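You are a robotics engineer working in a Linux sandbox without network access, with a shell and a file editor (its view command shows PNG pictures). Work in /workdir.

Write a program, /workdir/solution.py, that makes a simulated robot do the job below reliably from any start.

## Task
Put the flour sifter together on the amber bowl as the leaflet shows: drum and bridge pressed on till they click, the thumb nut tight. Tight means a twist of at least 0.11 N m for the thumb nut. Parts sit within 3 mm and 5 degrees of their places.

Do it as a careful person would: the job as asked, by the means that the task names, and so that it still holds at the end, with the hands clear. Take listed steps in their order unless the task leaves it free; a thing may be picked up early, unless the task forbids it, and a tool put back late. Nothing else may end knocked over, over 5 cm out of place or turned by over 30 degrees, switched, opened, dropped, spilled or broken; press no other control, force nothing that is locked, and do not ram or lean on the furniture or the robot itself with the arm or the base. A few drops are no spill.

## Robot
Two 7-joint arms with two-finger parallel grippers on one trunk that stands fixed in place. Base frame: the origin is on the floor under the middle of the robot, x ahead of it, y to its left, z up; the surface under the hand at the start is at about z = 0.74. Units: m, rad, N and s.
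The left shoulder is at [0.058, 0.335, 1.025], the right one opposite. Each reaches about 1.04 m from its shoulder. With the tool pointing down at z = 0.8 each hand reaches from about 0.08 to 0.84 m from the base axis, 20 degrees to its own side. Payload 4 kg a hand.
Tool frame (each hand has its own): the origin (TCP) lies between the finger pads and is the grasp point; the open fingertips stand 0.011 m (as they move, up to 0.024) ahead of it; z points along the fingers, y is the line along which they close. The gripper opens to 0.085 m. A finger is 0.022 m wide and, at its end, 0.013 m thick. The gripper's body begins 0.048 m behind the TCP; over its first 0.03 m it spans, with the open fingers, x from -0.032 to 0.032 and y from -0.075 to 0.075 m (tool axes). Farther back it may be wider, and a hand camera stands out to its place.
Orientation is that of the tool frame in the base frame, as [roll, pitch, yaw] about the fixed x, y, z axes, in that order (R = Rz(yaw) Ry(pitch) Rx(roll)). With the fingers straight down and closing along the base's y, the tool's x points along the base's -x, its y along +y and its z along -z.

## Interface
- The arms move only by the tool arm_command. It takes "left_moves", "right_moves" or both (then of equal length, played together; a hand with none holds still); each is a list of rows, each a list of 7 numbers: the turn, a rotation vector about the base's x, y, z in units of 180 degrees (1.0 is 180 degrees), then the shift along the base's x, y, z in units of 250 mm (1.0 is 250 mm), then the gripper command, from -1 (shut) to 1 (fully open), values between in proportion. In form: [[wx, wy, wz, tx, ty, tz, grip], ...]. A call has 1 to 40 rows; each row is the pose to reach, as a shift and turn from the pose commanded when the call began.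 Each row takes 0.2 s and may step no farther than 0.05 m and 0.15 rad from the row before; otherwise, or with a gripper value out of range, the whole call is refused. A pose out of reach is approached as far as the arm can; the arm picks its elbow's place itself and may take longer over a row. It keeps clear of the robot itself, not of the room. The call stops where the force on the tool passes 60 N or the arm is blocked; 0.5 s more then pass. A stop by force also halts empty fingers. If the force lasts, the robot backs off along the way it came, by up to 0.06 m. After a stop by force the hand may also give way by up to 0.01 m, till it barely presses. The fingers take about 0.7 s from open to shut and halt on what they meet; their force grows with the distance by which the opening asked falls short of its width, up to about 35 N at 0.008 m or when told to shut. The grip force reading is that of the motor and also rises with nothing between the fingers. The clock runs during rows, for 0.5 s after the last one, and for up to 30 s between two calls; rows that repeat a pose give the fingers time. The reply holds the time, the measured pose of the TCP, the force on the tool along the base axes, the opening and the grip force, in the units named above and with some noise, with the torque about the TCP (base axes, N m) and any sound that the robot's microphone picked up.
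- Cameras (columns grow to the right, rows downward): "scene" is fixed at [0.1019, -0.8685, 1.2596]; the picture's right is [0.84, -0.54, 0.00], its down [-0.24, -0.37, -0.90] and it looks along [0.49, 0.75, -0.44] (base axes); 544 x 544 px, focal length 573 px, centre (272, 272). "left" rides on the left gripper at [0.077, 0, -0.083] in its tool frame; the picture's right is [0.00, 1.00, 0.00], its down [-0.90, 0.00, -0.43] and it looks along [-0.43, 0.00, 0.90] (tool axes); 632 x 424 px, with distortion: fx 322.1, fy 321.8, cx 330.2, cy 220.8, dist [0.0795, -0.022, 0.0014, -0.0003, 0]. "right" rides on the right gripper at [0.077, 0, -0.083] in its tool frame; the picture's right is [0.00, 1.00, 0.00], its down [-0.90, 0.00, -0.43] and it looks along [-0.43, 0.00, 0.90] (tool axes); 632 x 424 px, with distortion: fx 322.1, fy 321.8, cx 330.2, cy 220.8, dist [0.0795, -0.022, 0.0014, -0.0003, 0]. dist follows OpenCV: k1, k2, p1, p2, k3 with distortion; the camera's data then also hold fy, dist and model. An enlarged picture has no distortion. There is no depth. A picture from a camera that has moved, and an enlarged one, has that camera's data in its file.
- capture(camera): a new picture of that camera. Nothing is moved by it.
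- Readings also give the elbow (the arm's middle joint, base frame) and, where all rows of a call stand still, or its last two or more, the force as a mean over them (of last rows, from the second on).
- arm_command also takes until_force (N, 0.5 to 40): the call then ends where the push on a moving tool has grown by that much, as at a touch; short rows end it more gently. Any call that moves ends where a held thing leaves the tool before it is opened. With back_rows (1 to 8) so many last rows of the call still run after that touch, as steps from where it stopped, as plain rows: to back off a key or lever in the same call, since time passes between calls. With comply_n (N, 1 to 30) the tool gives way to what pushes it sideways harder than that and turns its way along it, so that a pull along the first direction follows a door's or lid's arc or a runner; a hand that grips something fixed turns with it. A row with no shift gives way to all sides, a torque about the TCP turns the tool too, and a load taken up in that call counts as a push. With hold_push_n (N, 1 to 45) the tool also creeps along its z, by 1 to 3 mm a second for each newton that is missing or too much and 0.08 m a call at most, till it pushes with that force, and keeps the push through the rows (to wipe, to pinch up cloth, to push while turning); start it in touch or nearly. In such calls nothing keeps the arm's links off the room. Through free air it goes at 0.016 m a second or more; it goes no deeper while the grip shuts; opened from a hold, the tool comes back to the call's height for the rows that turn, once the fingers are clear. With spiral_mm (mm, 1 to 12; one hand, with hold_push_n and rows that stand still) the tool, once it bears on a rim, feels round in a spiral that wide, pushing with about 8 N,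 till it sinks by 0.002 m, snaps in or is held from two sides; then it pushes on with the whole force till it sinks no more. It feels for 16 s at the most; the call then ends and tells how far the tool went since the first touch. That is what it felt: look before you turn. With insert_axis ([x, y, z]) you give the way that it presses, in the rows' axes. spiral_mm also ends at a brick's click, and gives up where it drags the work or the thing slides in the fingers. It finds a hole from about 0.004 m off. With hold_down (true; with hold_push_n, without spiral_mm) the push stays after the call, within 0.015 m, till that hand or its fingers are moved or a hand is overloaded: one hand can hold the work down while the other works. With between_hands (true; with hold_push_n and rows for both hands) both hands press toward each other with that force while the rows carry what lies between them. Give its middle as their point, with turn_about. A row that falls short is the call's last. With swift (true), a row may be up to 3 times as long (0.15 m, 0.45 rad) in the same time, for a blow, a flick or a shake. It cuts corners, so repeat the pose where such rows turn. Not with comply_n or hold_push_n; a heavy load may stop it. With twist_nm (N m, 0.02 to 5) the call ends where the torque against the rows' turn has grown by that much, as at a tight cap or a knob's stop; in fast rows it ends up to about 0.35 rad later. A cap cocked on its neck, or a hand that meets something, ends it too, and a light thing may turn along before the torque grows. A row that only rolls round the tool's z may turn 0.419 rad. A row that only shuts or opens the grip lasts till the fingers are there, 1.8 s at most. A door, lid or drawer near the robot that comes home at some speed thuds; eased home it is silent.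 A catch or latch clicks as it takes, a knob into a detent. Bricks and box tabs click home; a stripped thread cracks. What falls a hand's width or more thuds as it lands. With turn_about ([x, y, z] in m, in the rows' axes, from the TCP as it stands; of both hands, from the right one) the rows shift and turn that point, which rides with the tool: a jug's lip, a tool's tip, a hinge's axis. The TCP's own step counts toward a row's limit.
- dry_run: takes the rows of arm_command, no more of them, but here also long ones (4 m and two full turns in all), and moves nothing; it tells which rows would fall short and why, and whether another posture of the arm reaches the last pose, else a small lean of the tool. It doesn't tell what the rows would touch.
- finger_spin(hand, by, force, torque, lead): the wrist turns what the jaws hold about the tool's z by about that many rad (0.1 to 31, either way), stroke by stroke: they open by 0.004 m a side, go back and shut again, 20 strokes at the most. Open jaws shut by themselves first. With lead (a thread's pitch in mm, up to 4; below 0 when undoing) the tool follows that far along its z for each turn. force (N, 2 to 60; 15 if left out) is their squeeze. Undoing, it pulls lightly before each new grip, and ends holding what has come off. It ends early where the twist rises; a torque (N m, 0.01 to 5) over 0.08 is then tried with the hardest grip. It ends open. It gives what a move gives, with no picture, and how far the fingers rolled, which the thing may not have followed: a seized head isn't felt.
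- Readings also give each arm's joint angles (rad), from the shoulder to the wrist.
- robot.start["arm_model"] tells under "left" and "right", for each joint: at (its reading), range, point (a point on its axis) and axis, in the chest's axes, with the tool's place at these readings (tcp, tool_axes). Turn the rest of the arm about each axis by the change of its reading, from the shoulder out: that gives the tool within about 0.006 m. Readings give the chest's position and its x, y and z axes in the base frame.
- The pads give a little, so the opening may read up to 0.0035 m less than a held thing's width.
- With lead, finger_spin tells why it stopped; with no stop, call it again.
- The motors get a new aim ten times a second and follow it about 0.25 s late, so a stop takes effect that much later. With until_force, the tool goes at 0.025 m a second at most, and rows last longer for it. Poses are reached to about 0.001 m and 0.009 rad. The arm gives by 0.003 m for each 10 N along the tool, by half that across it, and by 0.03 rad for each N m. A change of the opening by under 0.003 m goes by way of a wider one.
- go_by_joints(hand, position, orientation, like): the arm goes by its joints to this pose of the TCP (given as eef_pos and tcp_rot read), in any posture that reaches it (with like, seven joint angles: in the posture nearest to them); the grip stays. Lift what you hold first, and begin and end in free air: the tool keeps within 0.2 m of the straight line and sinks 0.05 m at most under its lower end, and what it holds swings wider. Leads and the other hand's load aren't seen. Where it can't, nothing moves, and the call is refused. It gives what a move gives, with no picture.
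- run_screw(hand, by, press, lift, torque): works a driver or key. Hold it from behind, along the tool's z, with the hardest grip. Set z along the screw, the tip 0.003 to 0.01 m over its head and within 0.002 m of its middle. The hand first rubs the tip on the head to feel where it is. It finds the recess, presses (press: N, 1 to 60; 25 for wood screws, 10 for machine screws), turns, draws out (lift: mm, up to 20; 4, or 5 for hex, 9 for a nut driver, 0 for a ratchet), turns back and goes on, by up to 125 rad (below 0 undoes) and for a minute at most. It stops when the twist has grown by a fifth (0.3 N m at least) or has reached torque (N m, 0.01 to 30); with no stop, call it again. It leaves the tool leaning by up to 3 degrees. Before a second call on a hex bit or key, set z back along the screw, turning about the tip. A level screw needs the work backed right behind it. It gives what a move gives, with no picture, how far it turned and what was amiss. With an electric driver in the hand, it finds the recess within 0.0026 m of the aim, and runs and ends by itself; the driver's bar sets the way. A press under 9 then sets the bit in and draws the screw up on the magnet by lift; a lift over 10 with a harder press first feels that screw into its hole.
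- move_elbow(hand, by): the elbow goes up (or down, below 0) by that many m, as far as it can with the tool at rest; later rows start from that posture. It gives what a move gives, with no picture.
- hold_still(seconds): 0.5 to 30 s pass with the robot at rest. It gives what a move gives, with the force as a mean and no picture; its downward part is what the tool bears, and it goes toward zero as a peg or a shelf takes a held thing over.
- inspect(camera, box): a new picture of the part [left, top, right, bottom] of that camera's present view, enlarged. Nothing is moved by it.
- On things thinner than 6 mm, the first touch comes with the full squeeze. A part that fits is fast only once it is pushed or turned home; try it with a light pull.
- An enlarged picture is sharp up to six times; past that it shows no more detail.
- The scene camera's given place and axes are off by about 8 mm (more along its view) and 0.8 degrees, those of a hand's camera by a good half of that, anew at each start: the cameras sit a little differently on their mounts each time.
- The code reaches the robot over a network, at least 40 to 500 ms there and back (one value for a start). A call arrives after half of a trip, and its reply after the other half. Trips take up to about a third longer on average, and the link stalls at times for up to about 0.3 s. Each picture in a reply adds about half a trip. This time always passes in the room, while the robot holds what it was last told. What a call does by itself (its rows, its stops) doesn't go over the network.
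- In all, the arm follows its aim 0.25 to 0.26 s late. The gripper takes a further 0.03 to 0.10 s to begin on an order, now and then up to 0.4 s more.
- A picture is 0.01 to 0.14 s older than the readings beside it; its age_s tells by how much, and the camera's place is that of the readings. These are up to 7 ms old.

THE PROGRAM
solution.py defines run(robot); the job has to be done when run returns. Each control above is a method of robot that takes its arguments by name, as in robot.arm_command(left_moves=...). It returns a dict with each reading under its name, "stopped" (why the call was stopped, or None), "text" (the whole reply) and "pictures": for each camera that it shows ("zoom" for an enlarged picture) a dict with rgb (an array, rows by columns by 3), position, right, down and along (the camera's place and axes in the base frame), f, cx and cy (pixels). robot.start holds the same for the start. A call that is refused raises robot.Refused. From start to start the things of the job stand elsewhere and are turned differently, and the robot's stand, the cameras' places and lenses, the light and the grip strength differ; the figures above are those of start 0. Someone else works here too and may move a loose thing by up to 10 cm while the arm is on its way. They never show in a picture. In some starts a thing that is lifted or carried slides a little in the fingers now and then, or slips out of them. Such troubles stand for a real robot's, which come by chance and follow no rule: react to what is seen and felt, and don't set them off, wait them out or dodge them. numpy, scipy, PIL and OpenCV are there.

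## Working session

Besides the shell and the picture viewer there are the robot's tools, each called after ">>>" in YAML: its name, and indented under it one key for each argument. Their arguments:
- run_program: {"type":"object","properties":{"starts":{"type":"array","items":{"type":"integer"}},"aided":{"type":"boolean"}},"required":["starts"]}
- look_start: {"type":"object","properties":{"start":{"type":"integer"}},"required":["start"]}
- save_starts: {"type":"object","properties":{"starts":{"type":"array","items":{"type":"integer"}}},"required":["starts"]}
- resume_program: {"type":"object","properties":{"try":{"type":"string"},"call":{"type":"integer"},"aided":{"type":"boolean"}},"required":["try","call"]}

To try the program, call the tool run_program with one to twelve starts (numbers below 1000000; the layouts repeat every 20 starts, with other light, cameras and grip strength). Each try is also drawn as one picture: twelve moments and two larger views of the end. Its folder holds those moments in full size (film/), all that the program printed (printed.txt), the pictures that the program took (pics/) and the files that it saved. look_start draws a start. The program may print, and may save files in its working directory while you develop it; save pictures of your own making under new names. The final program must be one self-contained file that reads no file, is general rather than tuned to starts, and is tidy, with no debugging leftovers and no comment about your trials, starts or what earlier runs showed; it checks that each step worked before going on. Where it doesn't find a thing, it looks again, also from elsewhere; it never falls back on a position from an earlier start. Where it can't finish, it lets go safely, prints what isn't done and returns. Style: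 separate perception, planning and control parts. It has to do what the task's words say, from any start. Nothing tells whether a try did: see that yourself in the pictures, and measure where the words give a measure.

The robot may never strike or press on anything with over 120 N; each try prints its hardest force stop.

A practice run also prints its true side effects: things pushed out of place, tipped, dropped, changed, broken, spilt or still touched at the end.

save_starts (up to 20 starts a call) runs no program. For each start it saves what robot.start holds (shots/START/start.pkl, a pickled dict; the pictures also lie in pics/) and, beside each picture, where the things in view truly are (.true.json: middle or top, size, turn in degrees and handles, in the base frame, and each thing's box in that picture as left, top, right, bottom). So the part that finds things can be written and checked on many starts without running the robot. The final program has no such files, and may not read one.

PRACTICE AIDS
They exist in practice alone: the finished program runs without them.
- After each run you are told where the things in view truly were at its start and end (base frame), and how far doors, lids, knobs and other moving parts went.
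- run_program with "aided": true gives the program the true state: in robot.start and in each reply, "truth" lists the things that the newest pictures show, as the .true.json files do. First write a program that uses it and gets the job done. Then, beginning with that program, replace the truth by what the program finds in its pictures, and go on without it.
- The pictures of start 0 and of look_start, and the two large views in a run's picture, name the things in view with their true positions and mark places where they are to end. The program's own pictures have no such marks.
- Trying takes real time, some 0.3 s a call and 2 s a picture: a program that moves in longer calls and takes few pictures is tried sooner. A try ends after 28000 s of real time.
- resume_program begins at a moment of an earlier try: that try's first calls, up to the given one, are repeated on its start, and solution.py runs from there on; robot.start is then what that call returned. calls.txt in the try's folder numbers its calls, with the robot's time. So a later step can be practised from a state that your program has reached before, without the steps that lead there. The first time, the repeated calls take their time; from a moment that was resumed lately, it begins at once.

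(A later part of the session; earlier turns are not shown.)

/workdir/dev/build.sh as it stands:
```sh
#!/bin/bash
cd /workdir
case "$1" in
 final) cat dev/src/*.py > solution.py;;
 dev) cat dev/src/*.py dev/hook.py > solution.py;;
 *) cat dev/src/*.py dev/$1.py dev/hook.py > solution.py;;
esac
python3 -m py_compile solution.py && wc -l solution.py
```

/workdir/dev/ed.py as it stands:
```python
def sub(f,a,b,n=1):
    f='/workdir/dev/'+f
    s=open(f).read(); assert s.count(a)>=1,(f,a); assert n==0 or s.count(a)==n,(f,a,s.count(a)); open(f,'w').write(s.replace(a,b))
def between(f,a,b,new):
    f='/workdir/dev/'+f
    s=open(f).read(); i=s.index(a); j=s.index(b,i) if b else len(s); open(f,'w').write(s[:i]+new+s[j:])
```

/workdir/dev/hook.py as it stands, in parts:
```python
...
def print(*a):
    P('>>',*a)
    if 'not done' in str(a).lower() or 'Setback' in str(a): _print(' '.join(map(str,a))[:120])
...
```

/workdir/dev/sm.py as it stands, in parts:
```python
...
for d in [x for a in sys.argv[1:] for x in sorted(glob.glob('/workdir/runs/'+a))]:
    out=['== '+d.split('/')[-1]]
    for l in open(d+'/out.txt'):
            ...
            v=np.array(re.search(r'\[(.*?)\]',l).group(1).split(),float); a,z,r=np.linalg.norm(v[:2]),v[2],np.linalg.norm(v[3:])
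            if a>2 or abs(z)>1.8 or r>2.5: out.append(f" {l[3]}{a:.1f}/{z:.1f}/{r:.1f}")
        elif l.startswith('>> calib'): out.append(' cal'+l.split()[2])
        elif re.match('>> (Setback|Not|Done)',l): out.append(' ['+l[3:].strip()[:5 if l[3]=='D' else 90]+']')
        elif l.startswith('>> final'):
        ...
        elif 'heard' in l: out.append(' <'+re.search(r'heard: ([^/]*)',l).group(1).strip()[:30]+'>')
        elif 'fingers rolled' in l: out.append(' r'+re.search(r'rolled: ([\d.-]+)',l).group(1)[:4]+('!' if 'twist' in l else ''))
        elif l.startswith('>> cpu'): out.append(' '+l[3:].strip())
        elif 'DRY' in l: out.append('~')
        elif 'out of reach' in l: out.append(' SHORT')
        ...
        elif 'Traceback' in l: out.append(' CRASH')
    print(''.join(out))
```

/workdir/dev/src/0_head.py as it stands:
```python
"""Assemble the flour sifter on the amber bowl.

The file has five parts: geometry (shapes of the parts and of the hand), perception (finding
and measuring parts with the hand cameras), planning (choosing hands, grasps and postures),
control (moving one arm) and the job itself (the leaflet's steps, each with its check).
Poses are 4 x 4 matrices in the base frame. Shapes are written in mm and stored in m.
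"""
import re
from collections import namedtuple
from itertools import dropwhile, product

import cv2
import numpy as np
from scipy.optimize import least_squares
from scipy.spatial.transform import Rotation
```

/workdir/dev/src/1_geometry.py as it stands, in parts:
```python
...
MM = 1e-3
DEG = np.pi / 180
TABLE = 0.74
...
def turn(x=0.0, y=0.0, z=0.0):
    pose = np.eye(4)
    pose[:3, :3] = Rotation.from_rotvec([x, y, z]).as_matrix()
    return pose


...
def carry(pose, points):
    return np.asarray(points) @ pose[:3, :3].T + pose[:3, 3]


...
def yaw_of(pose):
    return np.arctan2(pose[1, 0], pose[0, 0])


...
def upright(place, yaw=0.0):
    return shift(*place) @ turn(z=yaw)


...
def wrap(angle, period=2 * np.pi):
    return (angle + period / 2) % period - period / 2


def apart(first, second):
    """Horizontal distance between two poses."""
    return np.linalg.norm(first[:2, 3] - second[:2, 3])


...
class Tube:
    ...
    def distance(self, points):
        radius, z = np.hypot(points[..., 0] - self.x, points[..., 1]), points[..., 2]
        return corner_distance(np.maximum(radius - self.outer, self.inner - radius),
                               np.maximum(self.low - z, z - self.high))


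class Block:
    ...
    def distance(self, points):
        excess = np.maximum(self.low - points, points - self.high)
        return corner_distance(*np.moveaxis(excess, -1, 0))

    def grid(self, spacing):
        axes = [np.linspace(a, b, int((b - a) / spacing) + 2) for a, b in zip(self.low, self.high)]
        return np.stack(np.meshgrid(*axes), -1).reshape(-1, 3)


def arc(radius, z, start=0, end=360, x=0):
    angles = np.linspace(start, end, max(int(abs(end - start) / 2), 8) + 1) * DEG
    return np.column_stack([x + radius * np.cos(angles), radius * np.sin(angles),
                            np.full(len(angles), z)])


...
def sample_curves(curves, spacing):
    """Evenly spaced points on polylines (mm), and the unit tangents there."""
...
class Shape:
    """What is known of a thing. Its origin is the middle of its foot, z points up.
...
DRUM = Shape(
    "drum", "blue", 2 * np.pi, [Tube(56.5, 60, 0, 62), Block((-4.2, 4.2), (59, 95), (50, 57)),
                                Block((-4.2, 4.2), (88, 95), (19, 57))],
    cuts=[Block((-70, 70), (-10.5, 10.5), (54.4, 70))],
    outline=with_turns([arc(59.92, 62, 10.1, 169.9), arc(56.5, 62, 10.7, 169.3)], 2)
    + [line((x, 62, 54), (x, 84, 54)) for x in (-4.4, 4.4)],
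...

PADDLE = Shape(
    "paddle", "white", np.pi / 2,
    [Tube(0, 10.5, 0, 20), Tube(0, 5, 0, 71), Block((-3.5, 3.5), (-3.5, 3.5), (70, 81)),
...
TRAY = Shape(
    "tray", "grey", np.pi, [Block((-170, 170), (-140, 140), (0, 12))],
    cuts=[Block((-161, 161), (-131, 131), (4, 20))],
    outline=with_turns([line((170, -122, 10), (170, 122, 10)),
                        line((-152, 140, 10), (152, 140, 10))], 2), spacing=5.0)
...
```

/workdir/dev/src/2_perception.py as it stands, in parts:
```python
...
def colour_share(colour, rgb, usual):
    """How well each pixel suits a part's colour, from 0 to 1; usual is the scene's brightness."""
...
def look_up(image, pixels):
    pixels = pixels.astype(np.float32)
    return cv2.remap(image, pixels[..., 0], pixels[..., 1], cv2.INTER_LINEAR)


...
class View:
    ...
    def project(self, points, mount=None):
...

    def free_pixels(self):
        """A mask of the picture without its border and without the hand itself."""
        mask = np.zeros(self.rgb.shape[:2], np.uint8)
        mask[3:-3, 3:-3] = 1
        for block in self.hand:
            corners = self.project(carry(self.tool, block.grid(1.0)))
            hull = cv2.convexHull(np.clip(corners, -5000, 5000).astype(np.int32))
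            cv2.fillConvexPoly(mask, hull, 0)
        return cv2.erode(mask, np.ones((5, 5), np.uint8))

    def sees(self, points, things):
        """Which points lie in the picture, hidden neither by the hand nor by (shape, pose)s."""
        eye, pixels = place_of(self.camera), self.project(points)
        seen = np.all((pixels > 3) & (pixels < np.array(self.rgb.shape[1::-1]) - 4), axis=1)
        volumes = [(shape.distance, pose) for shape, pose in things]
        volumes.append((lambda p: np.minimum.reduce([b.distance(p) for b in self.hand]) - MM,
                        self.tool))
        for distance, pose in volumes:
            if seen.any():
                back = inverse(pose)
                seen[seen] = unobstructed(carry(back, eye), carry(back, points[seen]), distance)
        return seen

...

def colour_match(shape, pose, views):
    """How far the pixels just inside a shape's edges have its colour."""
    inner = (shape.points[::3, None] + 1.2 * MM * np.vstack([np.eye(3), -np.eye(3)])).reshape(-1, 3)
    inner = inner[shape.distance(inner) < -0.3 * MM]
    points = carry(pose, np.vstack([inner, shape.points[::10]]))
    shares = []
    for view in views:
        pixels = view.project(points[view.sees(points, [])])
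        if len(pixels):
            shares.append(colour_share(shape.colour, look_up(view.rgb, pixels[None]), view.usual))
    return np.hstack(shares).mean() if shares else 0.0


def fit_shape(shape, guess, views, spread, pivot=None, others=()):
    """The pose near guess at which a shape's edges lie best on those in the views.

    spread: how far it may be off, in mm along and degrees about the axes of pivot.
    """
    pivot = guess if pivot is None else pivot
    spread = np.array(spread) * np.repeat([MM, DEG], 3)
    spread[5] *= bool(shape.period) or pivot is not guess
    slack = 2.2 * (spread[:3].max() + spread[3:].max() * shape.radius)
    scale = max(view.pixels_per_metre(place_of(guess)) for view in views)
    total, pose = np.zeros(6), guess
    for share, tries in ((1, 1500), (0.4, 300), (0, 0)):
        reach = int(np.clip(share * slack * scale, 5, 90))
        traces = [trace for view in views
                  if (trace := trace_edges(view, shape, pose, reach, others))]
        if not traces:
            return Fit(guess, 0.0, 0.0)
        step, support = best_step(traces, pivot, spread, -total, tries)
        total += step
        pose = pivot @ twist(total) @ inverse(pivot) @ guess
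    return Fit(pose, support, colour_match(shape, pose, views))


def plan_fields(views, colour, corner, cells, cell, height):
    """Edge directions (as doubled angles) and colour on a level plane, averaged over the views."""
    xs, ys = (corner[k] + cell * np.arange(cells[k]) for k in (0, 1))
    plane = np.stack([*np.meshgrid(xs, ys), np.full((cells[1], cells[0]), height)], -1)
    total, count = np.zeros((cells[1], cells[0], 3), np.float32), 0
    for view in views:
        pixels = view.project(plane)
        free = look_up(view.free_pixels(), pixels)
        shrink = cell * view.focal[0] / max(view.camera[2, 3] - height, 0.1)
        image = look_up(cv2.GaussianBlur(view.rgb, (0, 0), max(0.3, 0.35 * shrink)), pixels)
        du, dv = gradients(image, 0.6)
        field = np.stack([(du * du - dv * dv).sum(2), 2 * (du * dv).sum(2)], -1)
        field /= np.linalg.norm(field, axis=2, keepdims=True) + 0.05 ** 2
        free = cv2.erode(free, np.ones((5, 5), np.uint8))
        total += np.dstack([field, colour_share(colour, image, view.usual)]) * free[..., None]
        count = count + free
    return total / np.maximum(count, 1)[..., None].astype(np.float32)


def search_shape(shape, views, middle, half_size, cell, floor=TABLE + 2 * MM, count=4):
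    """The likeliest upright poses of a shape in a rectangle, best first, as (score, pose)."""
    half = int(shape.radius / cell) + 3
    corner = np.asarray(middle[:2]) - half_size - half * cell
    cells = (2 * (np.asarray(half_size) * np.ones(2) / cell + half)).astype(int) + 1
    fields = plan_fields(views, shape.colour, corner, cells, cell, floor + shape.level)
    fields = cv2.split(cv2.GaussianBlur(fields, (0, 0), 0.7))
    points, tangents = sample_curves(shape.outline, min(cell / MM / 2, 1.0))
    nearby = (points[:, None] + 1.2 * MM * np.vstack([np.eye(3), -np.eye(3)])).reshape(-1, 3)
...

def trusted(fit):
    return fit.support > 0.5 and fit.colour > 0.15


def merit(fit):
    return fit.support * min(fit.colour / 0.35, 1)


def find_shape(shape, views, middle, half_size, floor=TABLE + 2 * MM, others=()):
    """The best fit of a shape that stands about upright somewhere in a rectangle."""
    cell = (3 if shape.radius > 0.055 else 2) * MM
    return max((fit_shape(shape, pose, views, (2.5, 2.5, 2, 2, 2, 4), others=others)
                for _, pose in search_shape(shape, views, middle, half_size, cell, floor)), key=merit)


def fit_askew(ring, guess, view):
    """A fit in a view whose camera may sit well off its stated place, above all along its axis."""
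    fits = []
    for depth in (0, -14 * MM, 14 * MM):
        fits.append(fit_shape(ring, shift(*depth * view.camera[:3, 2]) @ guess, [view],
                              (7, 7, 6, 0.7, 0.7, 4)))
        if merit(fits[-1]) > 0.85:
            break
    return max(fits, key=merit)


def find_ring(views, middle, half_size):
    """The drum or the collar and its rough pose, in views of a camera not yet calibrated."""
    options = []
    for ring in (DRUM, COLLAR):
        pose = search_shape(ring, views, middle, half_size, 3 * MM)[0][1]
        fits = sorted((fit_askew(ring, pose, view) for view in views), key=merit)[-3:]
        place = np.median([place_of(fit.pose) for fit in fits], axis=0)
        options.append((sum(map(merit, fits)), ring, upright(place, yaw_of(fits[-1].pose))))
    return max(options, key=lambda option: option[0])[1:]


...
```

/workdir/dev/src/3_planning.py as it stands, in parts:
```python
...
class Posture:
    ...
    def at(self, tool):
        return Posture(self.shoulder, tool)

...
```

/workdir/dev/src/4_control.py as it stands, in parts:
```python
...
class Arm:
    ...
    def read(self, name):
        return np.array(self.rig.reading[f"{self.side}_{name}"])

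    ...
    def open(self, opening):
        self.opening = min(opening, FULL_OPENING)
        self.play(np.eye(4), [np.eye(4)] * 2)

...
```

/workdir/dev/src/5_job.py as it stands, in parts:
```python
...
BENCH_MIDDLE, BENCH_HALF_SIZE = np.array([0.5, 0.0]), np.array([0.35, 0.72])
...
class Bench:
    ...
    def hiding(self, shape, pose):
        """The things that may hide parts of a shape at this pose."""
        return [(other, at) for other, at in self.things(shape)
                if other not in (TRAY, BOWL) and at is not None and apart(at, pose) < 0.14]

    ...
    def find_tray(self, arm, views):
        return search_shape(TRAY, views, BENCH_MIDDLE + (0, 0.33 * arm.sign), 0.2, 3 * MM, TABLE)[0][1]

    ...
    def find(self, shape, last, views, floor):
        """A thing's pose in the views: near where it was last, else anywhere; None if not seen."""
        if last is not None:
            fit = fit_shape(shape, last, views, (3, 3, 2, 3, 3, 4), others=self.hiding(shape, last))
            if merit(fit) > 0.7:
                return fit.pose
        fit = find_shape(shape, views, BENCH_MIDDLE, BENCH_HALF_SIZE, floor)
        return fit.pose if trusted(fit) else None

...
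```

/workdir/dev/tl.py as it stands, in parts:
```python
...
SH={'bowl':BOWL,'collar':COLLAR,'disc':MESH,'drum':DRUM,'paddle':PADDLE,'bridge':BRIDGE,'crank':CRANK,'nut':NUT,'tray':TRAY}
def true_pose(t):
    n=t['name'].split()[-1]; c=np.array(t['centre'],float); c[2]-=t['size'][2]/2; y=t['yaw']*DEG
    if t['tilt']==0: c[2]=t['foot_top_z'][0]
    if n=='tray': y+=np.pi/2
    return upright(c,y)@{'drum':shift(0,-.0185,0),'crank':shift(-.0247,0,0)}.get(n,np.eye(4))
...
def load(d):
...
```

View /workdir/pics/m.png

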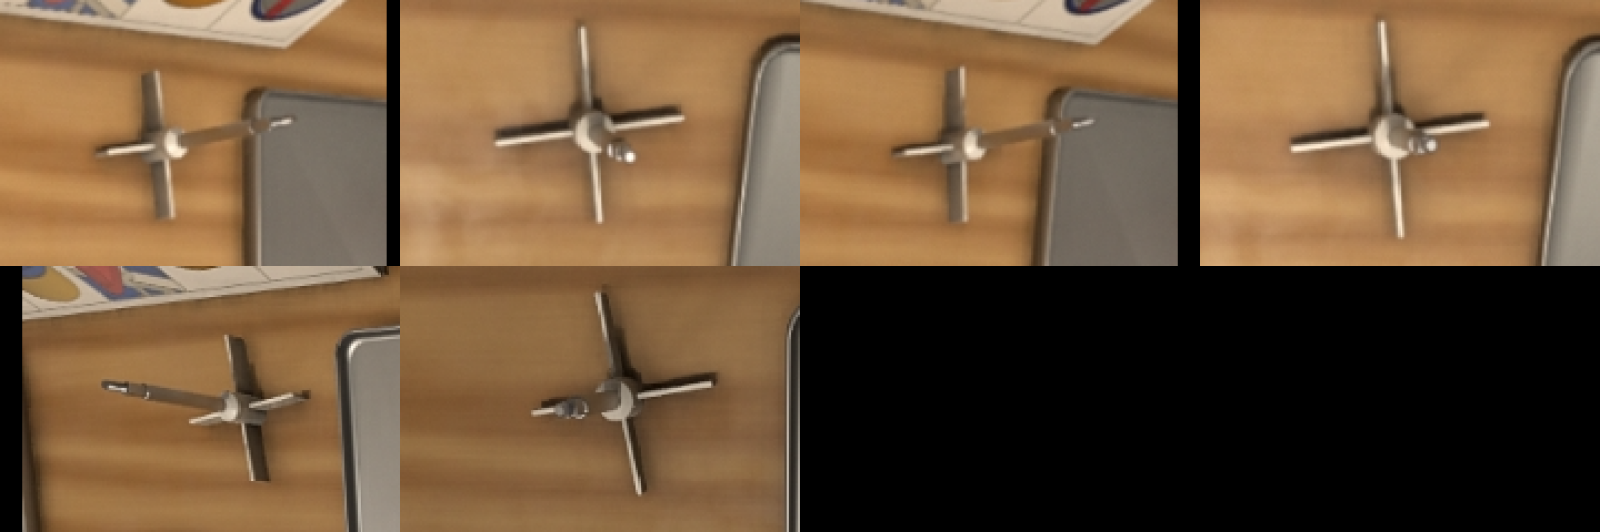

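```bash
cd /workdir/dev; python3 - <<'EOF'
from ed import *
f='src/2_perception.py'
between(f,'def search_shape','def trusted','''def search_shape(shape, views, middle, half_size, cell, floor=TABLE + 2 * MM):
    """Upright poses of a shape in a rectangle, the likeliest first."""
    half = int(shape.radius / cell) + 3
    corner = np.asarray(middle[:2]) - half_size - half * cell
    cells = (2 * (np.asarray(half_size) * np.ones(2) / cell + half)).astype(int) + 1
    fields = plan_fields(views, shape.colour, corner, cells, cell, floor + shape.level)
    fields = cv2.split(cv2.GaussianBlur(fields, (0, 0), 0.7))
    points, tangents = sample_curves(shape.outline, min(cell / MM / 2, 1.0))
    nearby = (points[:, None] + 1.2 * MM * np.vstack([np.eye(3), -np.eye(3)])).reshape(-1, 3)
    body = nearby[shape.distance(nearby - (0, 0, 1.6 * MM)) < 0]
    lengthwise = abs(tangents[:, 0]) > abs(tangents[:, 1])

    def response(field, at, weights, yaw):
        kernel = np.zeros((2 * half + 1, 2 * half + 1), np.float32)
        column, row = np.rint(carry(turn(z=yaw), at)[:, :2] / cell).astype(int).T + half
        np.add.at(kernel, (row, column), weights / len(at))
        return cv2.filter2D(field, -1, kernel, borderType=cv2.BORDER_CONSTANT)

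    def edge_score(chosen, yaw):
        doubled = 2 * (np.arctan2(tangents[chosen, 0], -tangents[chosen, 1]) + yaw)
        return np.maximum(response(fields[0], points[chosen], np.cos(doubled), yaw)
                          + response(fields[1], points[chosen], np.sin(doubled), yaw), 0.02)

    best, best_yaw = np.full(cells[::-1], -1.0), np.zeros(cells[::-1])
    for yaw in np.arange(0, shape.period + 1e-6, np.clip(1.5 * cell / shape.radius, 0.03, 0.1)):
        score = (edge_score(lengthwise, yaw) ** lengthwise.mean()
                 * edge_score(~lengthwise, yaw) ** (1 - lengthwise.mean())
                 * (0.15 + 0.85 * response(fields[2], body, 1.0, yaw)))
        best_yaw[score > best] = yaw
        best = np.maximum(best, score)
    best, best_yaw = best[half:-half, half:-half], best_yaw[half:-half, half:-half]
    while True:
        row, column = np.unravel_index(np.argmax(best), best.shape)
        place = corner + (np.array([column, row]) + half) * cell
        yield upright((*place, floor), best_yaw[row, column])
        cv2.circle(best, (int(column), int(row)), int(0.6 * shape.radius / cell), -1.0, -1)


''')
between(f,'def colour_match','def fit_shape','''def colours_at(colour, points, views):
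    """How well each point suits a colour, summed over the views that show it; and their count."""
    total, count = np.zeros(len(points)), np.zeros(len(points))
    for view in views:
        seen = view.sees(points, [])
        pixels = look_up(view.rgb, view.project(points)[None])[0]
        total += seen * colour_share(colour, pixels, view.usual)
        count += seen
    return total, count


def colour_match(shape, pose, views):
    """How far the pixels just inside a shape's edges have its colour."""
    inner = (shape.points[::3, None] + 1.2 * MM * np.vstack([np.eye(3), -np.eye(3)])).reshape(-1, 3)
    inner = inner[shape.distance(inner) < -0.3 * MM]
    total, count = colours_at(shape.colour, carry(pose, np.vstack([inner, shape.points[::10]])), views)
    return total.sum() / max(count.sum(), 1)


def turn_to_handle(drum, views):
    """A pose of the drum, turned so that its handle lies where the views are blue."""
    poses = [drum @ turn(z=yaw * DEG) for yaw in range(0, 360, 2)]
    total, count = colours_at(DRUM.colour, np.vstack([carry(pose, HANDLE) for pose in poses]), views)
    scores = (total / (count + 0.5)).reshape(len(poses), -1).mean(1)
    return poses[np.argmax(scores + np.roll(scores, 1) + np.roll(scores, -1))]


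''')
between(f,'def find_shape','def fit_askew','''def find_shape(shape, views, middle, half_size, floor=TABLE + 2 * MM, others=()):
    """The best fit of a shape that stands about upright somewhere in a rectangle."""
    cell, fits = (3 if shape.radius > 0.055 else 2) * MM, []
    for pose in islice(search_shape(shape, views, middle, half_size, cell, floor), 12):
        if shape is DRUM:
            pose = turn_to_handle(pose, views)
        fits.append(fit_shape(shape, pose, views, (2.5, 2.5, 2, 2, 2, 4), others=others))
        if len(fits) > 2 and max(map(merit, fits)) > 0.7:
            break
    return max(fits, key=merit)


''')
sub(f,"pose = search_shape(ring, views, middle, half_size, 3 * MM)[0][1]\n","pose = next(search_shape(ring, views, middle, half_size, 3 * MM))\n        if ring is DRUM:\n            pose = turn_to_handle(pose, views)\n")
sub('src/5_job.py',"        return search_shape(TRAY, views, BENCH_MIDDLE + (0, 0.33 * arm.sign), 0.2, 3 * MM, TABLE)[0][1]","        middle = BENCH_MIDDLE + (0, 0.33 * arm.sign)\n        return next(search_shape(TRAY, views, middle, 0.2, 3 * MM, TABLE))")
sub('src/0_head.py',"dropwhile, product","dropwhile, islice, product")
sub('src/1_geometry.py',"\nPADDLE = Shape(","HANDLE = np.linspace((0, 70, 54), (0, 92, 52), 8) * MM  # along the top of the drum's handle\n\nPADDLE = Shape(")
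EOF
cat > t_survey.py <<'EOF'
exec(open('/workdir/dev/tl.py').read())
for d in [x for a in sys.argv[1:] for x in sorted(glob.glob('/workdir/runs/'+a))]:
    if not os.path.exists(d+'/log.pkl'): continue
    V,L=load(d)
    l=[l for l in L if l['shape']=='bowl' and len(l['views'])>7][0]
    views=[V[k] for k in l['views']]
    for v,m in zip(views,l.get('mounts',[])): v.mount=m
    T={t['name'].split()[-1]:t for t in views[-1].truth.values()}
    out=d[-8:]+' '
    for n in ['bowl','collar','disc','drum','paddle','bridge','crank','nut']:
        S=SH[n]; P=true_pose(T[n]); cell=(3 if S.radius>.055 else 2)*MM
        c=list(islice(search_shape(S,views,np.array([.5,0]),np.array([.35,.72]),cell,TABLE+(0 if n=='bowl' else .002)),12))
        rank=next((i for i,p in enumerate(c) if apart(p,P)<.008),-1)
        fits=[fit_shape(S,turn_to_handle(p,views) if S is DRUM else p,views,(2.5,2.5,2,2,2,4)) for p in c[:max(3,rank+1)]]
        false=max(merit(f) for i,f in enumerate(fits) if i!=rank)
        dy=wrap(yaw_of(fits[rank].pose)-yaw_of(P),S.period)/DEG if S.period else 0
        out+=f" {n[:2]}{'#%d'%rank if rank else ''} {merit(fits[rank])*100:.0f}/{false*100:.0f}"+(f" yaw{dy:.0f}" if abs(dy)>3.5 else '')
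    print(out,flush=True)
EOF
(python3 t_survey.py '029*' > a.txt &  python3 t_survey.py '028*' '027*' > b.txt; wait); cat a.txt b.txt
```

```text
start305  bo 80/19 co 71/42 di 92/49 dr 81/22 pa 88/37 br 89/56 cr 71/45 nu 67/68
start306  bo 77/23 co 71/39 di 87/52 dr 84/27 pa 85/45 br 82/62 cr 93/74 nu 85/84
start307  bo 82/23 co 78/30 di 88/53 dr 68/47 pa 84/49 br 91/61 cr#1 94/78 nu 91/38
start308  bo 63/20 co 77/35 di#1 87/51 dr 63/12 yaw-115 pa#1 89/53 br 67/64 cr 95/75 nu 91/91
start309  bo 76/15 co 70/37 di#2 85/57 dr 67/14 yaw-62 pa 84/34 br 70/57 cr 94/74 nu 83/82
start310  bo 76/21 co 82/34 di#1 86/54 dr 76/14 pa 79/34 br 84/52 cr#1 93/74 nu 84/86
start311  bo 79/20 co 76/45 di 88/60 dr 90/22 pa 85/38 br 83/51 cr 95/78 nu 90/89
start313  bo 80/22 co 72/36 di#1 86/53 dr 75/14 pa 83/44 br 97/54 cr#1 85/68 nu 86/86
start314  bo 79/29 co 80/30 di 90/56 dr 71/31 pa 85/53 br 88/64 cr 95/60 nu 87/40
start300  bo 80/21 co 72/41 di#1 84/51 dr 88/12 pa 84/51 br 85/38 cr 95/78 nu 85/86
start301  bo 84/2 co 75/40 di#1 89/51 dr 78/24 pa 85/55 br 85/64 cr 88/66 nu 94/95
start302  bo 79/23 co 65/38 di 91/54 dr 81/18 pa 85/46 br 81/56 cr#1 96/76 nu 85/86
start303  bo 81/21 co 79/41 di 89/55 dr 79/23 pa 82/45 br 80/53 cr 88/71 nu 90/92
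start304  bo 73/28 co 74/36 di#1 88/58 dr 70/20 pa 80/43 br 86/58 cr 91/71 nu 91/91
start312  bo 78/39 co 92/34 di 86/53 dr 77/43 pa 74/50 br 81/50 cr 88/68 nu 83/62
start208  bo 63/18 co 78/35 di 89/45 dr 56/28 yaw-144 pa#1 88/42 br 67/63 cr 94/73 nu 91/92
start210  bo 81/23 co 82/36 di#1 82/60 dr 80/21 pa 80/48 br 85/55 cr#1 95/79 nu 88/92
start213  bo 73/21 co 72/41 di 87/53 dr 73/27 pa 84/45 br 94/57 cr 82/67 nu 84/86
start214  bo 81/27 co 82/34 di#1 88/52 dr 73/27 pa 83/38 br 79/49 cr 95/60 nu 77/78
start219  bo 75/20 co 71/41 di 87/48 dr 81/28 pa 79/45 br 85/51 cr 92/70 nu 79/80
```

```bash
cd /workdir/dev; python3 - <<'EOF'
from ed import *
f='src/2_perception.py'
between(f,'def colours_at','def fit_shape','''def colour_match(shape, pose, views):
    """How far the pixels just inside a shape's edges have its colour."""
    inner = (shape.points[::3, None] + 1.2 * MM * np.vstack([np.eye(3), -np.eye(3)])).reshape(-1, 3)
    inner = inner[shape.distance(inner) < -0.3 * MM]
    points = carry(pose, np.vstack([inner, shape.points[::10]]))
    shares = np.hstack([view.shares(shape.colour, points)[view.sees(points, [])] for view in views])
    return shares.mean() if len(shares) else 0.0


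def turn_to_handle(drum, views):
    """The drum's pose, turned so that its handle lies on blue pixels outside its wall's outline."""
    poses = [drum @ turn(z=yaw * DEG) for yaw in range(0, 360, 2)]
    points = np.vstack([carry(pose, HANDLE) for pose in poses])
    wall = carry(drum, np.vstack([arc(65, 0), arc(65, 62)]) * MM)
    total, count = 0.0, 1.0
    for view in views:
        seen = view.sees(points, []) & (look_up(view.outside(wall), view.project(points)[None])[0] > 0)
        total, count = total + seen * view.shares(DRUM.colour, points), count + seen
    scores = (total / count).reshape(len(poses), -1).mean(1)
    return poses[np.argmax(scores + np.roll(scores, 1) + np.roll(scores, -1))]


''')
between(f,'    def free_pixels','    def sees','''    def shares(self, colour, points):
        """How well the pixels at these points suit a colour."""
        return colour_share(colour, look_up(self.rgb, self.project(points)[None])[0], self.usual)

    def outside(self, *bodies):
        """A mask of the picture without its border and these convex bodies, given as points."""
        mask = np.zeros(self.rgb.shape[:2], np.uint8)
        mask[3:-3, 3:-3] = 1
        for body in bodies:
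            hull = cv2.convexHull(np.clip(self.project(body), -5000, 5000).astype(np.int32))
            cv2.fillConvexPoly(mask, hull, 0)
        return mask

''')
sub(f,"        free = look_up(view.free_pixels(), pixels)\n","        free = look_up(view.outside(*(carry(view.tool, b.grid(1.0)) for b in view.hand)), pixels)\n")
sub(f,"free = cv2.erode(free, np.ones((5, 5), np.uint8))","free = cv2.erode(free, np.ones((7, 7), np.uint8))")
sub('t_survey.py',"false=max(merit(f) for i,f in enumerate(fits) if i!=rank)","false=max([0]+[merit(f) for i,f in enumerate(fits) if apart(f.pose,fits[rank].pose)>.003])")
EOF
(python3 t_survey.py '029*' > a.txt &  python3 t_survey.py '028*' '027*' > b.txt; wait); cat a.txt b.txt
```

```text
start305  bo 80/19 co 71/42 di 92/49 dr 81/22 pa 88/37 br 89/56 cr 71/45 nu 67/57
start306  bo 77/23 co 71/39 di 87/52 dr 84/28 pa 85/45 br 82/62 cr 93/74 nu 85/0
start307  bo 82/23 co 78/30 di 88/53 dr 68/44 pa 84/49 br 91/61 cr#1 94/78 nu 91/45
start308  bo 63/20 co 77/35 di#1 87/51 dr 69/12 pa#1 89/53 br 67/64 cr 95/75 nu 91/0
start309  bo 76/15 co 70/37 di#2 85/57 dr 74/15 pa 84/37 br 70/57 cr 94/74 nu 83/0
start310  bo 76/21 co 82/34 di#1 86/54 dr 76/12 pa 79/34 br 84/52 cr#1 93/74 nu 84/0
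start311  bo 79/20 co 76/45 di 88/60 dr 90/22 pa 85/40 br 83/51 cr 95/78 nu 90/0
start313  bo 80/22 co 72/36 di#1 86/53 dr 75/14 pa 83/44 br 97/54 cr#1 85/68 nu 86/0
start314  bo 79/29 co 80/30 di 90/56 dr 71/33 pa 85/53 br 88/64 cr 95/60 nu 87/40
start300  bo 80/21 co 72/41 di#1 84/51 dr 88/12 pa 84/51 br 85/38 cr 95/78 nu 85/0
start301  bo 84/2 co 75/39 di#1 89/51 dr 78/27 pa 85/55 br 85/64 cr 88/66 nu 94/0
start302  bo 79/23 co 65/38 di 91/54 dr 81/18 pa 85/46 br 81/56 cr#1 96/76 nu 85/0
start303  bo 81/21 co 79/41 di 89/55 dr 79/27 pa 82/45 br 80/53 cr 88/71 nu 90/0
start304  bo 73/28 co 74/36 di#1 88/58 dr 70/20 pa 80/43 br 86/58 cr 91/71 nu 91/0
start312  bo 78/39 co 92/34 di 86/53 dr 77/44 pa 74/50 br 81/50 cr 88/68 nu 83/62
start208  bo 63/21 co 78/35 di 89/45 dr 62/31 pa#1 88/42 br 67/63 cr 94/73 nu 91/0
start210  bo 81/23 co 82/39 di#1 82/60 dr 80/20 pa 80/48 br 85/55 cr#1 95/79 nu 88/0
start213  bo 73/21 co 72/41 di 87/50 dr 73/26 pa 84/45 br 94/57 cr 82/67 nu 84/0
start214  bo 81/27 co 82/34 di#1 88/52 dr 73/29 pa 83/38 br 79/49 cr 95/60 nu 77/0
start219  bo 75/20 co 71/41 di 87/48 dr 81/29 pa 79/45 br 85/51 cr 92/70 nu 79/0
```

```bash
cd /workdir/dev; python3 - <<'EOF'
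from ed import *
f='src/2_perception.py'
between(f,'def find_shape','def fit_askew','''def fit_loose(shape, guess, views, others=()):
    """A fit near a rough guess; the drum's turn is first taken from its handle."""
    if shape is DRUM:
        guess = turn_to_handle(guess, views)
    return fit_shape(shape, guess, views, (3, 3, 2, 2.5, 2.5, 4), others=others)


def find_shape(shape, views, middle, half_size, floor):
    """The best fit of a shape that stands about upright somewhere in a rectangle."""
    cell, fits = (3 if shape.radius > 0.055 else 2) * MM, []
    for pose in islice(search_shape(shape, views, middle, half_size, cell, floor), 12):
        fits.append(fit_loose(shape, pose, views))
        if len(fits) > 2 and max(map(merit, fits)) > 0.7:
            break
    return max(fits, key=merit)


''')
sub('src/5_job.py',"fit = fit_shape(shape, last, views, (3, 3, 2, 3, 3, 4), others=self.hiding(shape, last))","fit = fit_loose(shape, last, views, self.hiding(shape, last))")
s=open('sm.py').read()
s=s.replace("elif l.startswith('>> calib'): out.append(' cal'+l.split()[2])","elif l.startswith('>> calib'):\n            if float(l.split()[2])>2: out.append(' cal'+l.split()[2])")
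s=s.replace("        elif l.startswith('>> cpu'): out.append(' '+l[3:].strip())\n","")
s=s.replace("""elif 'fingers rolled' in l: out.append(' r'+re.search(r'rolled: ([\\d.-]+)',l).group(1)[:4]+('!' if 'twist' in l else ''))""","""elif 'fingers rolled' in l:
            rolled+=float(re.search(r'rolled: ([\\d.-]+)',l).group(1).rstrip('.'))
            if 'twist' in l: out.append(f' r{rolled:.0f}!')""").replace("    out=['== '","    rolled=0\n    out=['== '")
s=s.replace("if a>2 or abs(z)>1.8 or r>2.5:","if (a>2.5 or abs(z)>2.2 or r>3) and not (l[3]=='c' and a<2.5 and ('crank' in l and r<10 or 'nut' in l and abs(z+6)<1.2)):")
s=s.replace("print(''.join(out))","print(re.sub(r'~+','~',''.join(out)).replace('Setback: ','').replace(' <snap>','*').replace('tilts [0, 0, 0, 1, 4, 0, 0, 1]',''))")
s=s.replace("out=['== '+d.split('/')[-1]]","out=[d.split('start')[-1]]")
open('sm.py','w').write(s)
EOF
python3 sm.py '029*30[5-7]'; ./build.sh dev
```

```text
305 |coll-l |mesh-l [the mesh disc is not where it was.] |mesh-l |drum-r* |padd-r |brid-l* |cran-r |thum-l |thum-r r39! cr-pa 0 cr-dr -1  [Done:]
306 |coll-l |mesh-l |drum-r* |padd-r |brid-l* |cran-r |thum-r |thum-r r39! cr-pa 0 cr-dr -1  [Done:]
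307 |coll-l i1.0/8.0/1.2 |mesh-l |drum-r* |padd-r |brid-l i0.6/-0.4/5.3 s1.1/3.3/0.3* |cran-r |thum-r [the thumb nut is not where it was.] |thum-r |thum-l r38! cr-pa 0 cr-dr -5  [Done:]
1617 solution.py
```

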